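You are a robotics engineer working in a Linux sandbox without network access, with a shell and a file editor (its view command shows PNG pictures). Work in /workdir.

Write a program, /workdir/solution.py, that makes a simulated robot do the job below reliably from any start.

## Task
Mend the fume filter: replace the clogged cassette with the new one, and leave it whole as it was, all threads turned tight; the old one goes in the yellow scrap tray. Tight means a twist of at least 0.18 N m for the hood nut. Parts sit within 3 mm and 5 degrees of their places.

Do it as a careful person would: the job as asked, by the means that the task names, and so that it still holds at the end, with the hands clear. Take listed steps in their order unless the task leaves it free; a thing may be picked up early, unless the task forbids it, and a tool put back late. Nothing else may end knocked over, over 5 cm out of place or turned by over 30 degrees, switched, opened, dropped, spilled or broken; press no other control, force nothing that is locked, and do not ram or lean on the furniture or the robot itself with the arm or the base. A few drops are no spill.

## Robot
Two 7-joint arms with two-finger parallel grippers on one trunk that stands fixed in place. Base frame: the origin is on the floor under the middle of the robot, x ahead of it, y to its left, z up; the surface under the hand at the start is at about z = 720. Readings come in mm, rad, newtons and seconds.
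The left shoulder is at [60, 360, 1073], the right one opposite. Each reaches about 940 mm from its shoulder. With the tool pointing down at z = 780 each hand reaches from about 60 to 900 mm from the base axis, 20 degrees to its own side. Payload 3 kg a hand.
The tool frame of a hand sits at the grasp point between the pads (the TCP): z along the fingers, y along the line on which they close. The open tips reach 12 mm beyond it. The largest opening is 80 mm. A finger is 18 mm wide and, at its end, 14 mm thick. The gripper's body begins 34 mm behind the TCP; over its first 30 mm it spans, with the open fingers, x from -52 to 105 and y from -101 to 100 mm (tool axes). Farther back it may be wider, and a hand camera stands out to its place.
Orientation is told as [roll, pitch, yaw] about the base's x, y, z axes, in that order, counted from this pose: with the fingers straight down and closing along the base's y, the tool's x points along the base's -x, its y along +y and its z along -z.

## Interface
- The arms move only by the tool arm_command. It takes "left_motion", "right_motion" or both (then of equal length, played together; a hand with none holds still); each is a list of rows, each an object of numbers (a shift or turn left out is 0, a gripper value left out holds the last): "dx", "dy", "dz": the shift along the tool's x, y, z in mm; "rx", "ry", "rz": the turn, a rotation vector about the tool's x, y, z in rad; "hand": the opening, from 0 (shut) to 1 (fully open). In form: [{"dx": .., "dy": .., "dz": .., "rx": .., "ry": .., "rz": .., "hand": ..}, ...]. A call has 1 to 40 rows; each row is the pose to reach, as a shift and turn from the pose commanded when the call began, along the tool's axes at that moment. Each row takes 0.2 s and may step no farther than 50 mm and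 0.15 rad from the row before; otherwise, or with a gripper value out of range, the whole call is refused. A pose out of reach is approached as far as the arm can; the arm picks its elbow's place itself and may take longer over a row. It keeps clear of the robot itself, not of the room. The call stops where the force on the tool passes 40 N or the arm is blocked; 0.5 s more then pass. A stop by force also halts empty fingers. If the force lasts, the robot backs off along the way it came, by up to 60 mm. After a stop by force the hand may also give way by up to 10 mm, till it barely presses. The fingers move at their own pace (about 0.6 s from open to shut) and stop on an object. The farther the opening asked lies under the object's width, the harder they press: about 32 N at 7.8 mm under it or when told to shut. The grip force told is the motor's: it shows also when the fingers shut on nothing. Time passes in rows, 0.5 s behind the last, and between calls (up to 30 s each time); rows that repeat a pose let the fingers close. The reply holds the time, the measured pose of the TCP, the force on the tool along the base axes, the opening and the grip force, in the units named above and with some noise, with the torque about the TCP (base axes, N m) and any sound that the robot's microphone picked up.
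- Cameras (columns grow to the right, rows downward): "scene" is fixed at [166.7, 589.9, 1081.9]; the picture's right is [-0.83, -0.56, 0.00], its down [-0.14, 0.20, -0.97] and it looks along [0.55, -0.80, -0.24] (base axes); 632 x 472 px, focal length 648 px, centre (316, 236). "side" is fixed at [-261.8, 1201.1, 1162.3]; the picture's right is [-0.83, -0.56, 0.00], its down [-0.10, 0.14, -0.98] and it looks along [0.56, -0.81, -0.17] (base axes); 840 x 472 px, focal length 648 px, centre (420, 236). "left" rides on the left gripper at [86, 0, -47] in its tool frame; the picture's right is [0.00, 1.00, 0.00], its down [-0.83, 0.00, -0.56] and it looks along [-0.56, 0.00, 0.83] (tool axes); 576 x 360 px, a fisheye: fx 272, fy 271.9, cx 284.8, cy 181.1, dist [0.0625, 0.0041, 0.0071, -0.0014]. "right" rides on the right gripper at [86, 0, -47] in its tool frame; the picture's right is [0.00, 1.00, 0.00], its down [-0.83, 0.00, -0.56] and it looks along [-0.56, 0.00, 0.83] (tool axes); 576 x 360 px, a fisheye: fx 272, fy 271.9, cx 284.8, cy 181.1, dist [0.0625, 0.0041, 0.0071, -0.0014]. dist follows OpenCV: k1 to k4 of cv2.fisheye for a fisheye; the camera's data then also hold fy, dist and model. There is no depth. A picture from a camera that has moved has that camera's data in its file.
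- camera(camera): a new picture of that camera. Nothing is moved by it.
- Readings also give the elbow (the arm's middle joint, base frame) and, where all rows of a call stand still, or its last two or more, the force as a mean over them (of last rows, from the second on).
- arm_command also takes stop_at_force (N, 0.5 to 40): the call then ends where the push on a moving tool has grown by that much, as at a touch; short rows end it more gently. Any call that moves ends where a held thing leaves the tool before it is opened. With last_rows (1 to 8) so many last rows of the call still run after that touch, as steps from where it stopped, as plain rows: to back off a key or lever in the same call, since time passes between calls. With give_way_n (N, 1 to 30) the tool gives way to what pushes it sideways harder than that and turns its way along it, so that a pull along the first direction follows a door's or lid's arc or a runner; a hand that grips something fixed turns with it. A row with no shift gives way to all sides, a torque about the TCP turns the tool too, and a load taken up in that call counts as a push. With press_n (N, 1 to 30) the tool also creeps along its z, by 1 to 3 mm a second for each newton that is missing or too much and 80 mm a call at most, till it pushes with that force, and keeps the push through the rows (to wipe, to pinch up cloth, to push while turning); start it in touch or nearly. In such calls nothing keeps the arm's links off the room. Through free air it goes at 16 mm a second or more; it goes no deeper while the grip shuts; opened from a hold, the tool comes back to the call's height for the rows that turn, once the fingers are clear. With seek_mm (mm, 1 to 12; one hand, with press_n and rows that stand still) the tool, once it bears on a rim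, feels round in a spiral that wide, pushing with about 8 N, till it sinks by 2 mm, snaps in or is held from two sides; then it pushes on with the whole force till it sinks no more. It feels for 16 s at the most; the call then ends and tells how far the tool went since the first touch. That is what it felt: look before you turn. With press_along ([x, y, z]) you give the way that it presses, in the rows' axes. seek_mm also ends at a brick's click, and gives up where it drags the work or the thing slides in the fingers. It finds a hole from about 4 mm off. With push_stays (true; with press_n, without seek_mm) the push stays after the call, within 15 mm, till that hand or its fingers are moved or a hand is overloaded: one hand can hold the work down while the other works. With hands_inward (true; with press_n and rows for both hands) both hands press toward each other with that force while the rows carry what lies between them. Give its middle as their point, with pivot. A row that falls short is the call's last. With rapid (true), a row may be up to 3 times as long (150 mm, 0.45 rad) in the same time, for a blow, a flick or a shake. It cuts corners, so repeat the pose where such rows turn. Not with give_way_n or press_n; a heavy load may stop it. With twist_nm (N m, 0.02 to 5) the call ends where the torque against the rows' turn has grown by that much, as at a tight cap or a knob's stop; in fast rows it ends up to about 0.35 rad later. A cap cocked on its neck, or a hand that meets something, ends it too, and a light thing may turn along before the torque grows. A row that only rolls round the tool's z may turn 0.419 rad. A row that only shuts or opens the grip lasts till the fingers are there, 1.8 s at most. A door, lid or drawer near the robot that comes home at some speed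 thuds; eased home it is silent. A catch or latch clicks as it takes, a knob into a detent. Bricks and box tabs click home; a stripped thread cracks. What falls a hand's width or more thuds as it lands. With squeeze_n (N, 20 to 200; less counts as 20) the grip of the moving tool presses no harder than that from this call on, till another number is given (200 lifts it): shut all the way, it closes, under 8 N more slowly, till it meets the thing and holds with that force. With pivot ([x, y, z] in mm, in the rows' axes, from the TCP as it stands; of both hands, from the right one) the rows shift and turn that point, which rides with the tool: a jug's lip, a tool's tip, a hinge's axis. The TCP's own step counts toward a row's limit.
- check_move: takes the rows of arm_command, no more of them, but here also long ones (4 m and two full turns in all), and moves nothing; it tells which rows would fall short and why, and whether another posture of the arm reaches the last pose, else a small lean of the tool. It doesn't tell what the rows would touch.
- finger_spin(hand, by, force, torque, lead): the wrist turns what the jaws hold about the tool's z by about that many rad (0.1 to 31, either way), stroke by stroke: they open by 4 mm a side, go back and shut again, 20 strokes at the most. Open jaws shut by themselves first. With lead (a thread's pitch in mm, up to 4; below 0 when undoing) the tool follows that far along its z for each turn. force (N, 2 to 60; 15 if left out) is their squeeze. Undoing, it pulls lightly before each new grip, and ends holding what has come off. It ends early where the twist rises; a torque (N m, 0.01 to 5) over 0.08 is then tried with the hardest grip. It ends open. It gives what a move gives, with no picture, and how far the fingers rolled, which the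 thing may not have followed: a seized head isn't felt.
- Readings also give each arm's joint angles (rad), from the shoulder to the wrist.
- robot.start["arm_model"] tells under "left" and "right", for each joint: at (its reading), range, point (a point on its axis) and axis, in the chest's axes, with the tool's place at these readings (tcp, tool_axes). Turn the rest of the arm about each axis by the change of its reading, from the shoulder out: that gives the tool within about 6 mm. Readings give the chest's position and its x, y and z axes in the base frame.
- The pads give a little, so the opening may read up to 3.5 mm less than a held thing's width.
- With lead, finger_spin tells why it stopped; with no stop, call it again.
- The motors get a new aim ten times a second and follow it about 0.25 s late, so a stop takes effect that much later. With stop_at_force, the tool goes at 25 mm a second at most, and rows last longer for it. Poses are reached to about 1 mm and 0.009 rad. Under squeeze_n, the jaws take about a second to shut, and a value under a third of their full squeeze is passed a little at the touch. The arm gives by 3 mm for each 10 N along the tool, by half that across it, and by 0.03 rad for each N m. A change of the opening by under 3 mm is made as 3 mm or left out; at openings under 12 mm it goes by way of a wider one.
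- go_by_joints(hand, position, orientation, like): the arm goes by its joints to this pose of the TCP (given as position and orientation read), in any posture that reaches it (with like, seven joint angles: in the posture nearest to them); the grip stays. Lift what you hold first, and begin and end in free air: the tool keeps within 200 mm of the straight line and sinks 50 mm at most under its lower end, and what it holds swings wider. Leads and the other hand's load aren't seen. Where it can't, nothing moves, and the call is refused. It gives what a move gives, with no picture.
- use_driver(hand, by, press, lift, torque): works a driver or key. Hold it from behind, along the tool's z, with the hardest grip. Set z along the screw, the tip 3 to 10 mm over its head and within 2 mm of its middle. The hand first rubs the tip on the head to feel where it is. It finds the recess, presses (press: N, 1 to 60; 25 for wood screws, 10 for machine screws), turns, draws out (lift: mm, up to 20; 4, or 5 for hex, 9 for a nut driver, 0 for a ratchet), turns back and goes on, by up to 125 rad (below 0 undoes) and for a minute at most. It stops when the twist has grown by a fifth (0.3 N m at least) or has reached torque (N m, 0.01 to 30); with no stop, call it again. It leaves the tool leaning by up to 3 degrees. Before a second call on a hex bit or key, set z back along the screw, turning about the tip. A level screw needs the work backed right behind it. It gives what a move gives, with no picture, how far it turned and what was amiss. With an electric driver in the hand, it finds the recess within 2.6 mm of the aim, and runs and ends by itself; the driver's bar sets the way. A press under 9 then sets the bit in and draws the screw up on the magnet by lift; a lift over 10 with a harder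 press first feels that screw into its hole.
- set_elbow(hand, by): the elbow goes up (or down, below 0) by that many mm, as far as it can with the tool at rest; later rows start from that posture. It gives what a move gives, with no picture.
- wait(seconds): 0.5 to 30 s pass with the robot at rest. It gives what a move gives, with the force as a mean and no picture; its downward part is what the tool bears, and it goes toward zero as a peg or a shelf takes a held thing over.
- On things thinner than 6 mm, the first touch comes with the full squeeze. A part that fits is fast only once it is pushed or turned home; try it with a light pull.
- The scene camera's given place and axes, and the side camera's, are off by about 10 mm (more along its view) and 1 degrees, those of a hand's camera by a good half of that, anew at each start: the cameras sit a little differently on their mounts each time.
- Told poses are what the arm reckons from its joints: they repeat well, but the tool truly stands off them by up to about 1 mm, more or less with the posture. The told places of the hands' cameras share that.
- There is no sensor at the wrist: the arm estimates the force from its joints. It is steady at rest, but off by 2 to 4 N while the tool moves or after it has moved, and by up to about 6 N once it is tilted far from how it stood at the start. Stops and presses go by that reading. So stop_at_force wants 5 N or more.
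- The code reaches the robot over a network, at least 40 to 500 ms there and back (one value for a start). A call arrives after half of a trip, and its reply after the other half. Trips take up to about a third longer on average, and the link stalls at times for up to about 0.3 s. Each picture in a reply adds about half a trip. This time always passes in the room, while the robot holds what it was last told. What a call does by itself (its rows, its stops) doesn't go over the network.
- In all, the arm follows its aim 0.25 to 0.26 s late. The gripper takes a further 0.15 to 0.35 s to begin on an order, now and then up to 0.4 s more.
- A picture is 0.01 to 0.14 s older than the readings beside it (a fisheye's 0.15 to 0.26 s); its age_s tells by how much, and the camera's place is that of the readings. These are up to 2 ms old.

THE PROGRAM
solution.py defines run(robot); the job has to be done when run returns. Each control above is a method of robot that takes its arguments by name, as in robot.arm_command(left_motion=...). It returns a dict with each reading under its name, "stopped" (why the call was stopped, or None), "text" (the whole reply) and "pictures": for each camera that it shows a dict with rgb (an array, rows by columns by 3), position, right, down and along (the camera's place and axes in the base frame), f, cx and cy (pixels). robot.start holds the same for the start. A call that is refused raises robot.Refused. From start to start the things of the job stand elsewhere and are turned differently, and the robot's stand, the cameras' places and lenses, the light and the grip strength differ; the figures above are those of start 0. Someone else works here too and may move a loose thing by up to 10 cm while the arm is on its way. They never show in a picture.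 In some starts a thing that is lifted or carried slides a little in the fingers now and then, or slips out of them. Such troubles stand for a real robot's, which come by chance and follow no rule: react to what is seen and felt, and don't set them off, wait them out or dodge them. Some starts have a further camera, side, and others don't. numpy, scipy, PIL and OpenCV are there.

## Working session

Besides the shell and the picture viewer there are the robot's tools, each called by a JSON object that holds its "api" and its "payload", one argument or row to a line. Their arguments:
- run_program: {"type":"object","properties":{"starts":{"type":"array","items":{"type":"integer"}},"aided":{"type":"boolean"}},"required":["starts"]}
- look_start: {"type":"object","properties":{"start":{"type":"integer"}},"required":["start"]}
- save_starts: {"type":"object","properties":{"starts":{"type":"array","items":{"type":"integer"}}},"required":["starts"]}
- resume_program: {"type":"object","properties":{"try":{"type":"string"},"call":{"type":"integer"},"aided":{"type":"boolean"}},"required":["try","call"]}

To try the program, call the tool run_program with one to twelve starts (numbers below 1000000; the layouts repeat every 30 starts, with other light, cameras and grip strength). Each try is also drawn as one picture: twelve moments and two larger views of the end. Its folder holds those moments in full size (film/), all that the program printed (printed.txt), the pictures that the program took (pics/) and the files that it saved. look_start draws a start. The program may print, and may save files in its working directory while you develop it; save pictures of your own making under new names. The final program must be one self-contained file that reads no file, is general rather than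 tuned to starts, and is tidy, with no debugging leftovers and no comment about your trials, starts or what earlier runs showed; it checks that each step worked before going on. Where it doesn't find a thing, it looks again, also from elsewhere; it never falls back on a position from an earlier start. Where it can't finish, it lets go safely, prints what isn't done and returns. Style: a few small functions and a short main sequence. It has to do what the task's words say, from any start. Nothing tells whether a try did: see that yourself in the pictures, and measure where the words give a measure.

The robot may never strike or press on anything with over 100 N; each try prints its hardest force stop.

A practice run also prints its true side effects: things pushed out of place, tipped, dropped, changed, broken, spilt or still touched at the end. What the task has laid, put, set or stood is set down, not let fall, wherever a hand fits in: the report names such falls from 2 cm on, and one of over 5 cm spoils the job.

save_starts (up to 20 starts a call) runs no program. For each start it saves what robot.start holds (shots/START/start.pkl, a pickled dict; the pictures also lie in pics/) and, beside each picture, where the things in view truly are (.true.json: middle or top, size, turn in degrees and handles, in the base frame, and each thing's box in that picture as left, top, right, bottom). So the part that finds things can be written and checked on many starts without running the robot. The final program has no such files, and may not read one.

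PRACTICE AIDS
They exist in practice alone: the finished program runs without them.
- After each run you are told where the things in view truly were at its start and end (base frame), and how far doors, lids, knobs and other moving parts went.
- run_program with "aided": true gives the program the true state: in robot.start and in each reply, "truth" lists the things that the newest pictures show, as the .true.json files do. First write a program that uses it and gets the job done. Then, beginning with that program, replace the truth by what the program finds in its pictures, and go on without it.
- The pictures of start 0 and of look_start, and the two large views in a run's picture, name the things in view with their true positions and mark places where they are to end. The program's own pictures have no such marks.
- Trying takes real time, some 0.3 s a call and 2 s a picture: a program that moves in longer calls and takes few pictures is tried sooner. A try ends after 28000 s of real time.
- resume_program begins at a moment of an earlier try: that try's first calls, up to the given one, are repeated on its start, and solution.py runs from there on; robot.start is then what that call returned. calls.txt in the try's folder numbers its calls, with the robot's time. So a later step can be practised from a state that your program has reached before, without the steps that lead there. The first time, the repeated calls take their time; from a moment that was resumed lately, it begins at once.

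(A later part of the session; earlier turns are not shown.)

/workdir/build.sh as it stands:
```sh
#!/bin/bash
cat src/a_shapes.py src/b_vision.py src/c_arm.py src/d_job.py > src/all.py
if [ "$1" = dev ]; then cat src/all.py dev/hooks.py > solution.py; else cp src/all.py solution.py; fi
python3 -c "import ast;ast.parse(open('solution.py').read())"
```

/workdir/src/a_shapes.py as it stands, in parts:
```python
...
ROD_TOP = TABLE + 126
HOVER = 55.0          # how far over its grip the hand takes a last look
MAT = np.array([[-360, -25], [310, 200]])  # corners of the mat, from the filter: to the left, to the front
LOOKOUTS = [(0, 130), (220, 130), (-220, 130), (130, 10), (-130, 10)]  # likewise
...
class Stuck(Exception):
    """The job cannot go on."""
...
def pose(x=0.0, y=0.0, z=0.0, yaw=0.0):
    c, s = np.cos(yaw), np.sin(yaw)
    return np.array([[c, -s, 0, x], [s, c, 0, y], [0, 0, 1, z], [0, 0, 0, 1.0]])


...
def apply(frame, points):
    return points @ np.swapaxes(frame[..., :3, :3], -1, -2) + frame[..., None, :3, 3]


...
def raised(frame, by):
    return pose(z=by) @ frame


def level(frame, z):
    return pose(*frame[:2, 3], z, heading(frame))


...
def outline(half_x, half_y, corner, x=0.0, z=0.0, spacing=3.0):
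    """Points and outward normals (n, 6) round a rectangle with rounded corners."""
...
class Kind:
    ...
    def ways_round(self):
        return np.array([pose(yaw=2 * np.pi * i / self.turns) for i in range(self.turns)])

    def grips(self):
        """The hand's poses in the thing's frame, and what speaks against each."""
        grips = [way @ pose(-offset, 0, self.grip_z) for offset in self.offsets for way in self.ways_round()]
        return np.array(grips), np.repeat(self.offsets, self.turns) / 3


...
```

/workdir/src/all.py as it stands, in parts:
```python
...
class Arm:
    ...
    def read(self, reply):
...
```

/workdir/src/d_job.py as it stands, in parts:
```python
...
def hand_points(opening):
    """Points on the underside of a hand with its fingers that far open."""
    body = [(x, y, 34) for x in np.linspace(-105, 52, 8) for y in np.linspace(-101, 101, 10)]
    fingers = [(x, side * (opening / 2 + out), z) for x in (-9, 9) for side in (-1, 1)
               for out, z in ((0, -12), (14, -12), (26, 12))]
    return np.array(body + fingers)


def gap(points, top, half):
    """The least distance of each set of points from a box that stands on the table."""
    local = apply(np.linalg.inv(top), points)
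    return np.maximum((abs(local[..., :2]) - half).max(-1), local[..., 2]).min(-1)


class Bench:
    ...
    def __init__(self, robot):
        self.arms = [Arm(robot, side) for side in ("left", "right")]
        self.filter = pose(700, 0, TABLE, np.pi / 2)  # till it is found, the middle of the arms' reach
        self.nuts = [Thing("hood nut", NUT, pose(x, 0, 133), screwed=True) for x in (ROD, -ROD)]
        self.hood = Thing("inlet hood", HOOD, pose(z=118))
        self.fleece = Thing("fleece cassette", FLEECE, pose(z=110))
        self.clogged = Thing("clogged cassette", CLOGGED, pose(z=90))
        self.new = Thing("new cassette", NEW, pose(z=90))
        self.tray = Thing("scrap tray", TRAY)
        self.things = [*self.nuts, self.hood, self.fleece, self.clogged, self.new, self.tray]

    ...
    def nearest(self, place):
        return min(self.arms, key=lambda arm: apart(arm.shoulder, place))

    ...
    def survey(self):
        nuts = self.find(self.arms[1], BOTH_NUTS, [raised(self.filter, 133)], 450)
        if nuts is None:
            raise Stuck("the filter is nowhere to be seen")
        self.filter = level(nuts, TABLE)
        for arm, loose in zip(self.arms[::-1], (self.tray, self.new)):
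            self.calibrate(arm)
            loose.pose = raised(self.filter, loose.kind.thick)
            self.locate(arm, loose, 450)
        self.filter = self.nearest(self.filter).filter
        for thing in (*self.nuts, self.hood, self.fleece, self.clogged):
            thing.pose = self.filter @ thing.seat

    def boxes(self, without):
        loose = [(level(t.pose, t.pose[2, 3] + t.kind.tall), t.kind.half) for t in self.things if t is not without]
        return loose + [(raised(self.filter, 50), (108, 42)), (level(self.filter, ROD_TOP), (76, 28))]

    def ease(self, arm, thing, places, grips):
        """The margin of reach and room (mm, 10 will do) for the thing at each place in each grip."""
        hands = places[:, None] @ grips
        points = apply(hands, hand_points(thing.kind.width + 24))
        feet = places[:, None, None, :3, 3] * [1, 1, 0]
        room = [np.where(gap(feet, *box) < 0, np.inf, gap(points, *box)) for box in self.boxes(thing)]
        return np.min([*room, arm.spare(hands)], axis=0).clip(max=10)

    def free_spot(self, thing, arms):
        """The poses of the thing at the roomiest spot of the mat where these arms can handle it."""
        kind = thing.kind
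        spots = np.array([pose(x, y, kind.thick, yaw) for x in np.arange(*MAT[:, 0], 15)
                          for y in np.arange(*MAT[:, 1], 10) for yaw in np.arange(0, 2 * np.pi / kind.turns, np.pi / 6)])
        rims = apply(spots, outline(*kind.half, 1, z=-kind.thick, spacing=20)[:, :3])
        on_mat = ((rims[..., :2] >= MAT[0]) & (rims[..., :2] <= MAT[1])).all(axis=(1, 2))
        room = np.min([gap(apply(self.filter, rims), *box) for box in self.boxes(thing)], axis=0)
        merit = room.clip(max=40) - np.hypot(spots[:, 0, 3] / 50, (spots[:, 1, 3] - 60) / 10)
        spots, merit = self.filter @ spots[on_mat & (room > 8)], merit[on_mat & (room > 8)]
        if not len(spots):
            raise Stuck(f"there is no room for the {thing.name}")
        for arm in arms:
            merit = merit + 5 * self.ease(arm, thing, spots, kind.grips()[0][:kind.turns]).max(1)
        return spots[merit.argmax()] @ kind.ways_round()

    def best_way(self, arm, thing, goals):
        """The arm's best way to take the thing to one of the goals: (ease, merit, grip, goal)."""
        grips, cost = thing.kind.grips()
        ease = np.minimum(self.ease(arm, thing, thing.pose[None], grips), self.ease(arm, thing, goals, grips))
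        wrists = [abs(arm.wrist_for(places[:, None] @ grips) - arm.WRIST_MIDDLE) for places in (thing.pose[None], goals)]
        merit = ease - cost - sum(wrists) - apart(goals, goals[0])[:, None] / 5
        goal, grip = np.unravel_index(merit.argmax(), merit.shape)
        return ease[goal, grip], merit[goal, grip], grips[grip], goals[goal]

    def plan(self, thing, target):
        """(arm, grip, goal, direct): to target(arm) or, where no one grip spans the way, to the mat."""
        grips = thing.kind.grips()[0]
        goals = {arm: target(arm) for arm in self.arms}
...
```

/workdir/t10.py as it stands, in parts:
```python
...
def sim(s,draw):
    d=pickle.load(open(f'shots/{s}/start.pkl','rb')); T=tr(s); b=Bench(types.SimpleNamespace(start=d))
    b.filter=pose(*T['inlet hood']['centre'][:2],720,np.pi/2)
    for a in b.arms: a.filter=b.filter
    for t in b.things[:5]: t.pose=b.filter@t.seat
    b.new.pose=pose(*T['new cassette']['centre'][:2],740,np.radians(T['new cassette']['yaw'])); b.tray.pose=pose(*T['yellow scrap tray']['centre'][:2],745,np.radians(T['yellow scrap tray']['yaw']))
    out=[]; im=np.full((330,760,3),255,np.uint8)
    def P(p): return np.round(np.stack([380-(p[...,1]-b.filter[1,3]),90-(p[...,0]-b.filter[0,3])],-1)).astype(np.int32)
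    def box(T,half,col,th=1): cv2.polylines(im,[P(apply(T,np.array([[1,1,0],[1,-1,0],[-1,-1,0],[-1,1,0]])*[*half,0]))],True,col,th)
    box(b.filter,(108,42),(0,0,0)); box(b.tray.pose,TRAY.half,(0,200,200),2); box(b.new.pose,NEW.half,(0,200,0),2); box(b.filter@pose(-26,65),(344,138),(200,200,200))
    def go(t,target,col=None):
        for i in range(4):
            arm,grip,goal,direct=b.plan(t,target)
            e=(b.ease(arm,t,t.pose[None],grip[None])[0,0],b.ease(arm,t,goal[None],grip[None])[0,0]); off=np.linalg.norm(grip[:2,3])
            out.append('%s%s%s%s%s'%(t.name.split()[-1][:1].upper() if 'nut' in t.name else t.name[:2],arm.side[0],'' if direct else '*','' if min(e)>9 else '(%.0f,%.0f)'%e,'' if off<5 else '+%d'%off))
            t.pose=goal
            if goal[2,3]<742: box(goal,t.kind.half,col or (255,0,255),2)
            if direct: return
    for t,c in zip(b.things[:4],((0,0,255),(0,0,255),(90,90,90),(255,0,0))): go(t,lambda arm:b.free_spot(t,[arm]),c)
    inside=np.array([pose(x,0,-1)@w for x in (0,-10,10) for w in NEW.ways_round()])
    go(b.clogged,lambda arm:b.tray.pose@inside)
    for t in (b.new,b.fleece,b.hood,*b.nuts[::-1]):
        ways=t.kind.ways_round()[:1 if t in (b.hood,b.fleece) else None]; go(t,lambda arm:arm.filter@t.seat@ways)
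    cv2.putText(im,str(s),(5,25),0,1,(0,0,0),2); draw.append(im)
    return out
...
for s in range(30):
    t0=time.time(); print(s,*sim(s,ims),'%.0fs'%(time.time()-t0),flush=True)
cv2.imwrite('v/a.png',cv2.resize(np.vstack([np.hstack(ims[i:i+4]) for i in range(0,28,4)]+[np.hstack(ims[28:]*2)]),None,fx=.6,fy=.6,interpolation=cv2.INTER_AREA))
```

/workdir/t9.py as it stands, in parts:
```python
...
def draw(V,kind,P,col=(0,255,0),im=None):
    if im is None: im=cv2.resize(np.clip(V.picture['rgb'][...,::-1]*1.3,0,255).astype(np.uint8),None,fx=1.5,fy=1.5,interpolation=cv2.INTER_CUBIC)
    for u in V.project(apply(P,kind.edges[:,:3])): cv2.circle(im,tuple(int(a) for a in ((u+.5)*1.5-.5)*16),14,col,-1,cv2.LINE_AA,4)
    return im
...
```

View /workdir/v/a.png

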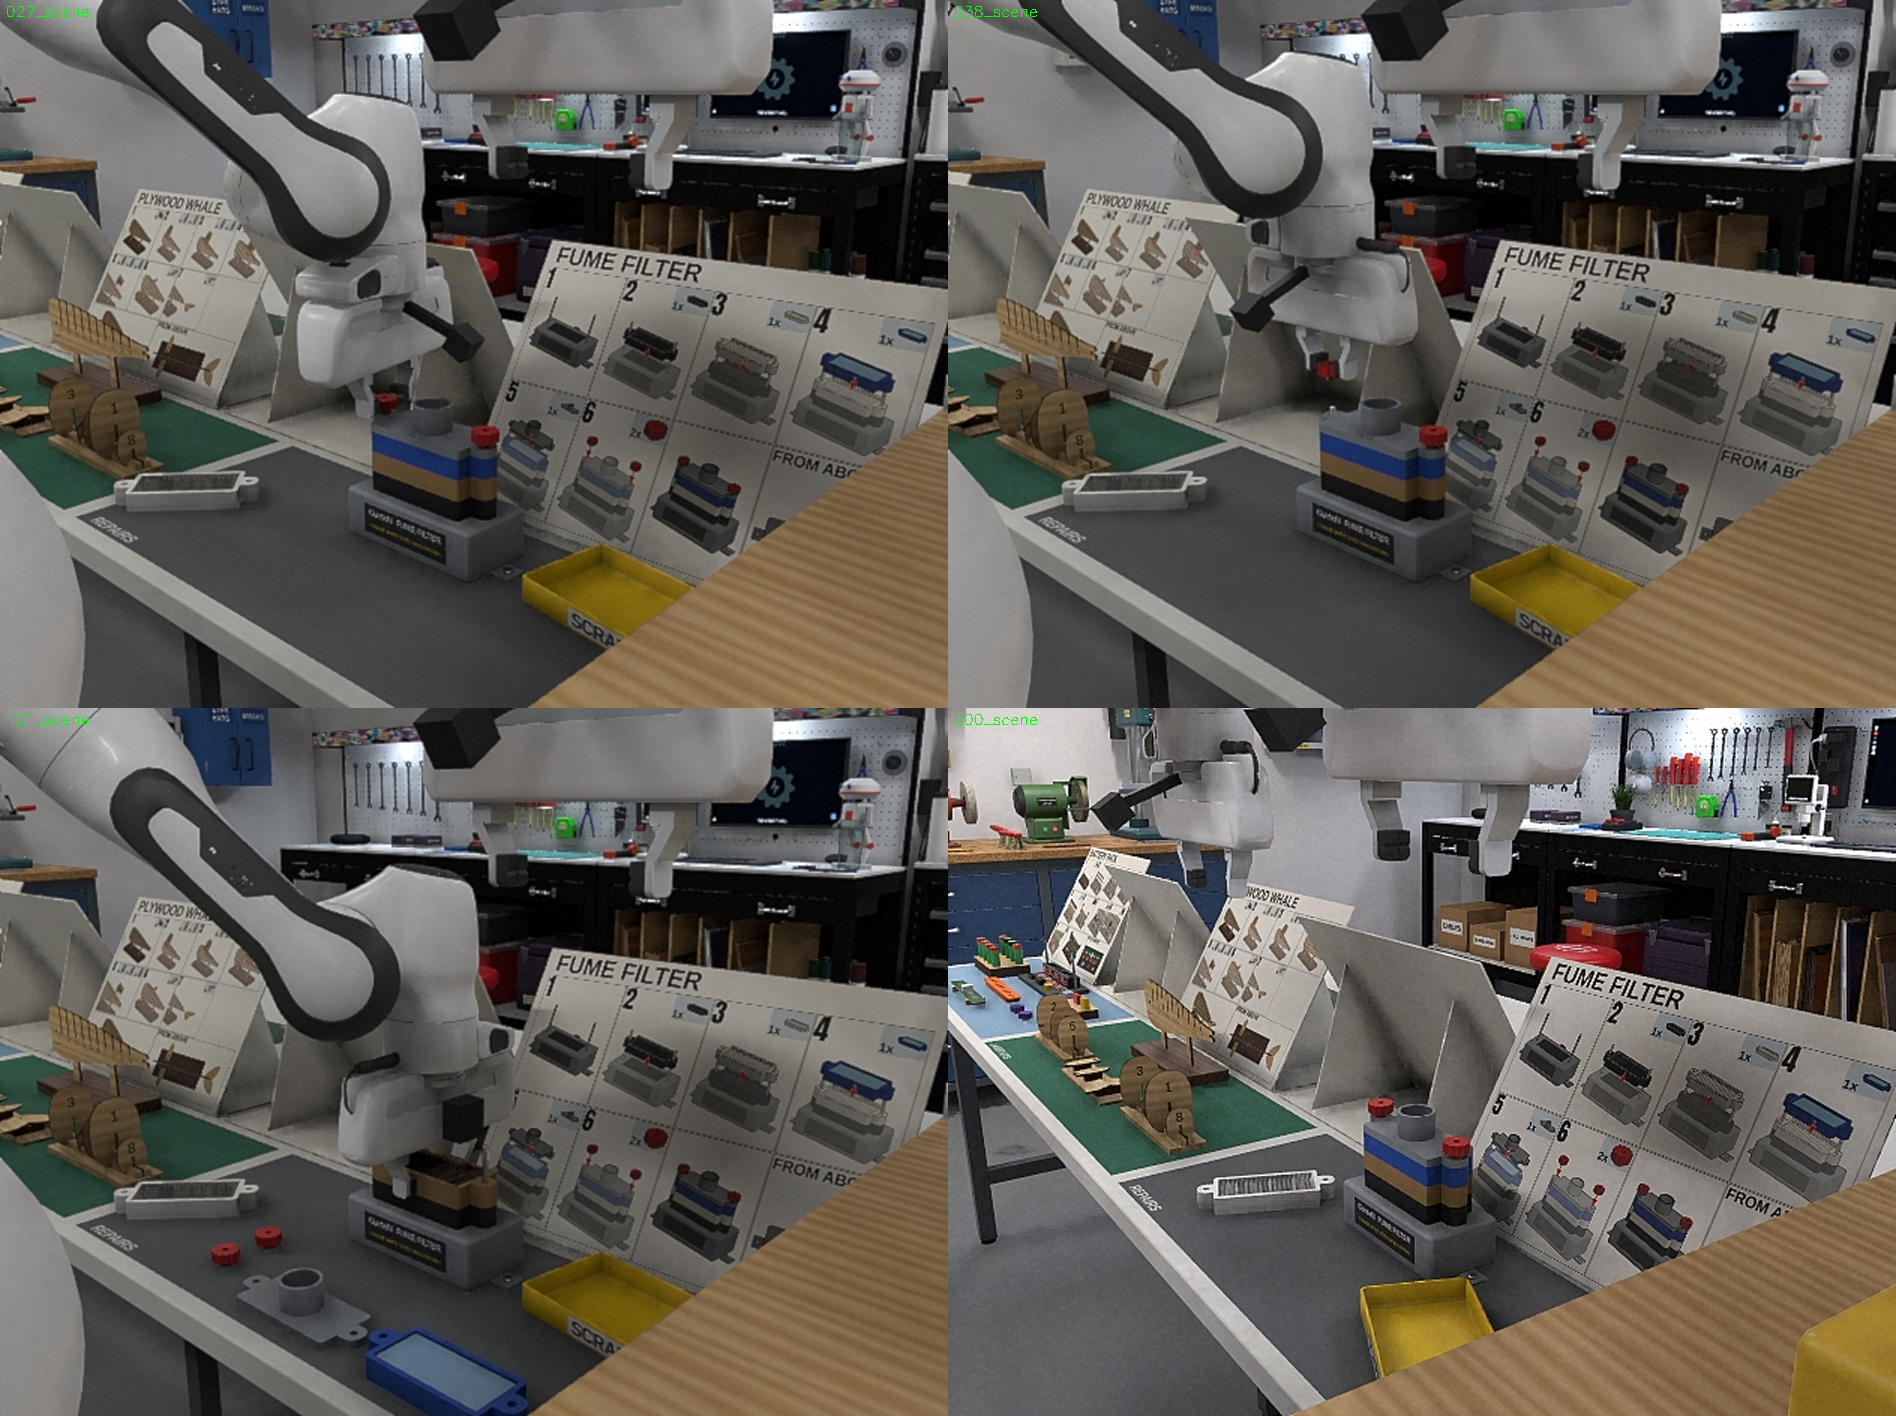

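```bash
cd /workdir; python3 - <<'E'
s=open('src/d_job.py').read()
s=s.replace('''    body = [(x, y, 34) for x in np.linspace(-105, 52, 8) for y in np.linspace(-101, 101, 10)]
''','''    body = [(x, y, 34) for x in (-38, 0, 38) for y in np.linspace(-101, 101, 11)]
    camera = [(x, y, 34) for x in np.linspace(-105, 52, 9) for y in (-20, 20)]
''').replace("np.array(body + fingers)","np.array(body + camera + fingers)")
s=s.replace('''        return loose + [(raised(self.filter, 50), (108, 42)), (level(self.filter, ROD_TOP), (76, 28))]''','''        fixed = [(10, (108, 12)), (50, (86, 42)), (126, (76, 28))]
        return loose + [(raised(self.filter, height), half) for height, half in fixed]''')
s=s.replace("merit = room.clip(max=40) - np.hypot(spots[:, 0, 3] / 50, (spots[:, 1, 3] - 60) / 10)","merit = room.clip(max=15) - np.hypot(spots[:, 0, 3] / 50, (spots[:, 1, 3] - 30) / 20)")
s=s.replace('''        room = np.min([gap(apply(self.filter, rims), *box) for box in self.boxes(thing)], axis=0)
''','''        room = np.min([gap(apply(self.filter, rims), *box) for box in self.boxes(thing) + fingers], axis=0)
''').replace('''        on_mat = (''','''        fingers = [(self.new.pose, (30, 54))] if thing is not self.new else []
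        on_mat = (''')
open('src/d_job.py','w').write(s)
s=open('src/a_shapes.py').read()
s=s.replace("[310, 200]","[310, 210]")
open('src/a_shapes.py','w').write(s)
s=open('t10.py').read()
s=s.replace("    t0=time.time(); print(s,*sim(s,ims),'%.0fs'%(time.time()-t0),flush=True)","""    try: print(s,*sim(s,ims),flush=True)
    except Stuck as e: print(s,e)""").replace("; draw.append(im)","").replace("    def P(p)","    draw.append(im); cv2.putText(im,str(s),(5,25),0,1,(0,0,0),2)\n    def P(p)")
open('t10.py','w').write(s)
E
./build.sh; python3 t10.py
```

```text
0 Nr Nr inr flr clr nel+12 flr inr Nr Nr
1 Nl Nr inr fll clr nel fll inr Nr Nl
2 Nl Nr inl flr(10,6) clr nel flr(6,10) inr Nr Nl
3 Nl Nl inl fll cll* clr nel(3,10) fll inl Nl Nl
4 Nl Nr inl flr clr nel flr inl Nr Nl
5 Nl Nl inl fll(10,4)+12 cll nel(3,10) fll(4,10)+12 inl Nl Nl
6 Nl Nl inl fll cll nel fll inl Nl Nl
7 Nl Nl inl flr clr nel flr inl Nl Nl
8 Nl Nr inl fll clr(5,10)+20 nel fll inl Nr Nl
9 Nl Nl inl fll cll nel(9,10) fll inl Nl Nl
10 Nl Nr inl fll clr nel fll inl Nr Nl
11 Nl Nl inl fll cll* clr nel fll inl Nl Nl
12 Nl Nl inl fll cll*(10,6) clr(6,10) nel fll inl Nl Nl
13 Nr Nr inl flr clr nel(5,10) flr inl Nr Nr
14 Nl Nl inl fll cll nel fll inl Nl Nl
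15 Nl Nr inr fll clr nel fll inr Nr Nl
16 Nl Nl inl flr cll nel flr inl Nl Nl
17 Nl Nl inl fll cll*(10,9) cll*(9,9) cll*(9,9) cll*(9,9) nel fll inl(5,10) Nl Nl
18 Nl Nl inr fll clr nel fll inr Nl Nl
19 there is no room for the clogged cassette
20 Nl Nr inr flr clr(10,7) nel* nel* nel* nel* flr inr Nr Nl
21 Nl Nl(1,10) inl fll cll(10,8)+12 nel fll inl Nl(10,1) Nl
22 Nl Nl inl fll(10,8) cll nel fll(8,10) inl Nl Nl
23 Nl Nl inl fll cll nel fll inl Nl Nl
24 Nl Nr inl fll clr(5,10)+20 nel fll inl Nr Nl
25 there is no room for the clogged cassette
26 there is no room for the clogged cassette
27 Nl Nl inr flr clr nel fll inr Nl Nl
28 Nl Nr inl fll clr(5,10)+20 nel fll inl Nr Nl
29 Nl Nl inl fll(10,6) cll nel(4,10) fll(6,10) inl Nl Nl
```

View /workdir/v/a.png

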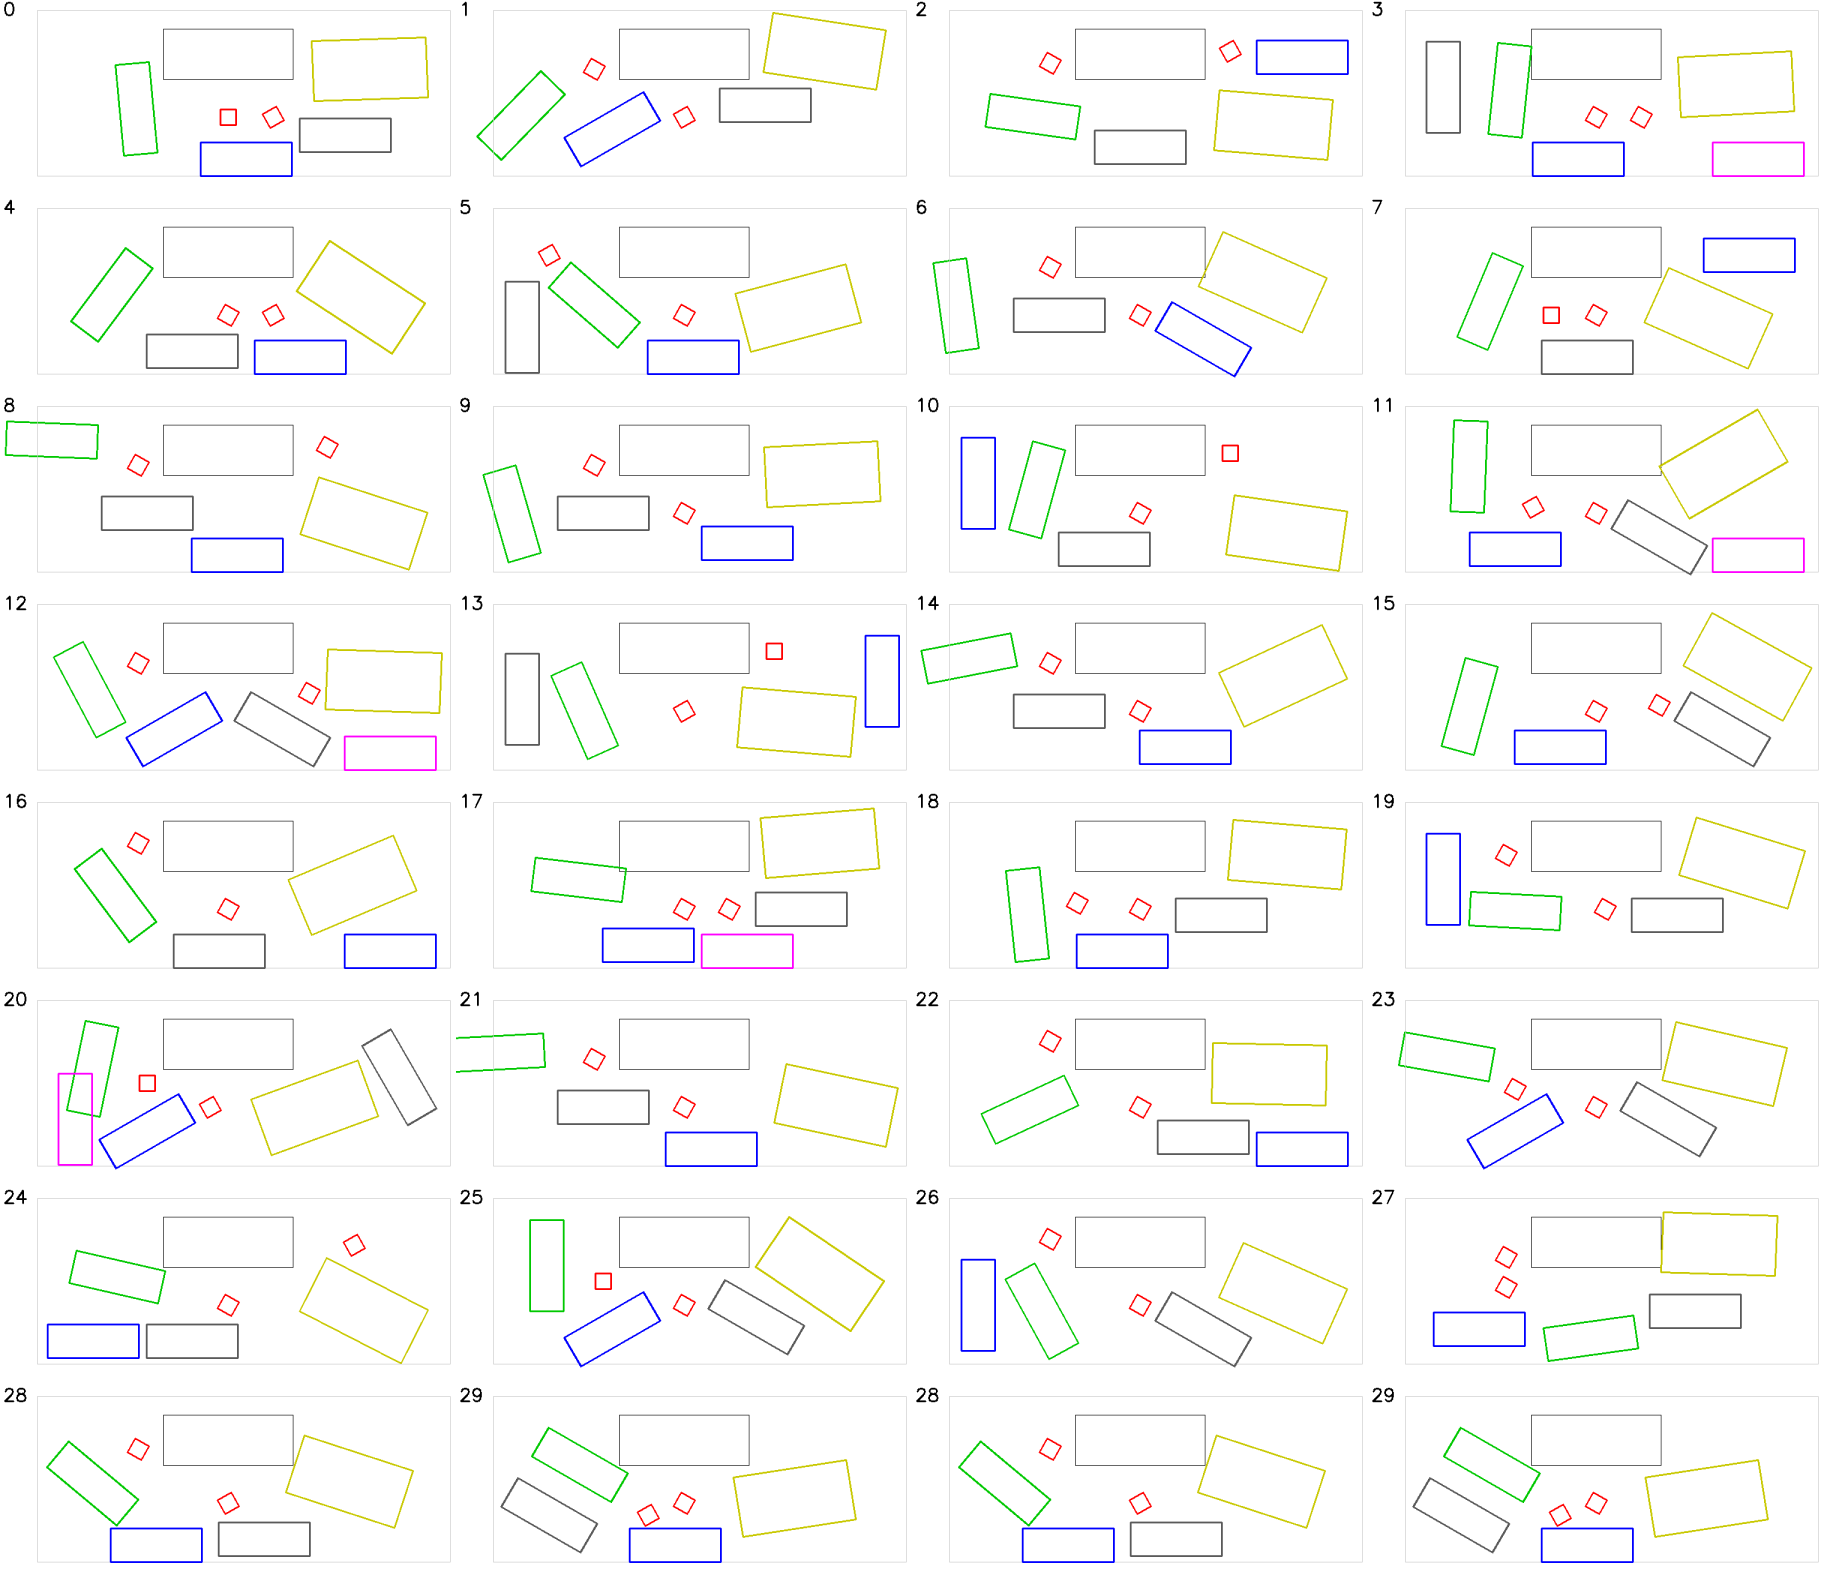

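```bash
cd /workdir; python3 - <<'E'
s=open('src/d_job.py').read()
i=s.index("    def free_spot(self"); j=s.index("    def best_way(")
s=s[:i]+'''    def free_spot(self, thing, arms):
        """The poses of the thing at the best spot of the mat where these arms can handle it."""
        kind = thing.kind
        spots = np.array([pose(x, y, kind.thick, yaw) for x in np.arange(*MAT[:, 0], 10)
                          for y in np.arange(*MAT[:, 1], 10) for yaw in np.arange(0, 2 * np.pi / kind.turns, np.pi / 6)])
        rims = apply(spots, outline(*kind.half, 1, z=-kind.thick, spacing=20)[:, :3])
        merit = -np.hypot(spots[:, 0, 3] / 50, (spots[:, 1, 3] - 30) / 20)
        on_mat = ((rims[..., :2] >= MAT[0]) & (rims[..., :2] <= MAT[1])).all(axis=(1, 2))
        spots, rims, merit = self.filter @ spots[on_mat], apply(self.filter, rims[on_mat]), merit[on_mat]
        room = np.min([gap(rims, *box) for box in self.boxes(thing)], axis=0)
        if room.max() < 6:
            raise Stuck(f"there is no room for the {thing.name}")
        spots, rims, merit = spots[room >= 6], rims[room >= 6], (merit + room.clip(max=20) / 2)[room >= 6]
        for other, place in self.booked.items():
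            if other is not thing:
                merit += 3 * np.minimum(gap(rims, place, other.kind.half), gap(rims, place, (30, other.kind.width / 2 + 26))).clip(max=12)
        for arm in arms:
            merit += 5 * self.ease(arm, thing, spots, kind.grips()[0][:kind.turns]).max(1)
        return spots[merit.argmax()] @ kind.ways_round()

    def book_spots(self):
        """Keep room for the large parts, first of all at a spot that both arms reach."""
        self.booked = {self.new: self.new.pose}
        self.booked[self.clogged] = self.free_spot(self.clogged, self.arms)[0]
        for thing in (self.fleece, self.hood):
            self.booked[thing] = self.free_spot(thing, [self.nearest(self.filter)])[0]

'''+s[j:]
s=s.replace('''        self.things = [*self.nuts''','''        self.booked = {}  # room on the mat that is kept for a thing
        self.things = [*self.nuts''')
s=s.replace('''            thing.pose = self.filter @ thing.seat
''','''            thing.pose = self.filter @ thing.seat
        self.book_spots()
''')
open('src/d_job.py','w').write(s)
s=open('t10.py').read()
s=s.replace("    out=[];","    b.book_spots(); out=[];")
s=s.replace("            t.pose=goal\n","            t.pose=goal\n            if direct: b.booked.pop(t,None)\n")
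s=s.replace("    def go(t","    box(b.booked[b.clogged],(70,22),(255,180,255))\n    def go(t")
open('t10.py','w').write(s)
E
./build.sh; time python3 t10.py
```

```text
0 Nl Nr inr flr clr nel+12 flr inr Nr Nl
1 Nl Nr inr fll clr nel fll inr Nr Nl
2 Nr Nr inr flr clr nel flr inr Nr Nr
3 Nl Nl inl fll cll* clr nel(3,10) fll inl Nl Nl
4 Nl Nl inr fll clr nel fll inr Nl Nl
5 Nl Nl inl(10,8) fll cll+12 nel(3,10) fll inl(8,10) Nl Nl
6 Nl Nl inl fll cll nel fll inl Nl Nl
7 Nl Nl inr fll clr nel fll inr Nl Nl
8 Nl Nr inl fll clr(5,10)+20 nel fll inl Nr Nl
9 Nl Nl inr fll cll nel fll inr Nl Nl
10 Nl Nr inl fll clr nel fll inl Nr Nl
11 Nl Nl inl fll cll* clr nel fll inl Nl Nl
12 Nl Nl inl fll cll*(10,8) clr nel fll inl Nl Nl
13 Nr Nr inl fll clr nel(8,10)+12 flr inl Nr Nr
14 Nl Nl inl fll cll nel fll inl Nl Nl
15 Nl Nr inr fll clr nel fll inr Nr Nl
16 Nl Nl inl flr cll nel flr inl Nl Nl
17 Nl Nl inl fll cll* clr nel(5,10) fll inl Nl Nl
18 Nl Nr inr fll clr nel fll inr Nr Nl
19 Nl Nl inl fll cll* clr nel fll inl Nl Nl
20 Nl Nr inr flr clr(10,7) nel* ner flr inr Nr Nl
21 Nl Nl(1,6) inl fll cll(10,8)+12 nel fll inl Nl(2,1) Nl
22 Nl Nl inl fll cll nel fll inl Nl Nl
23 Nl Nl inl fll cll nel fll inl Nl Nl
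24 Nl Nr inl fll clr(5,10)+20 nel fll inl Nr Nl
25 Nl Nl inl fll cll* clr nel+12 fll inl Nl Nl
26 Nl Nl(1,1) inl fll cll* clr nel fll inl Nl(10,1) Nl
27 Nl Nr inr fll clr nel fll inr Nr Nl
28 Nl Nr inl fll clr(5,10)+20 nel fll inl Nr Nl
29 Nl Nl inl*(10,3) inr(3,10) fll cll nel(8,10) fll inr* inl* inl* inl* Nl Nl
real	1m23.069s
user	1m20.543s
sys	0m1.633s
```

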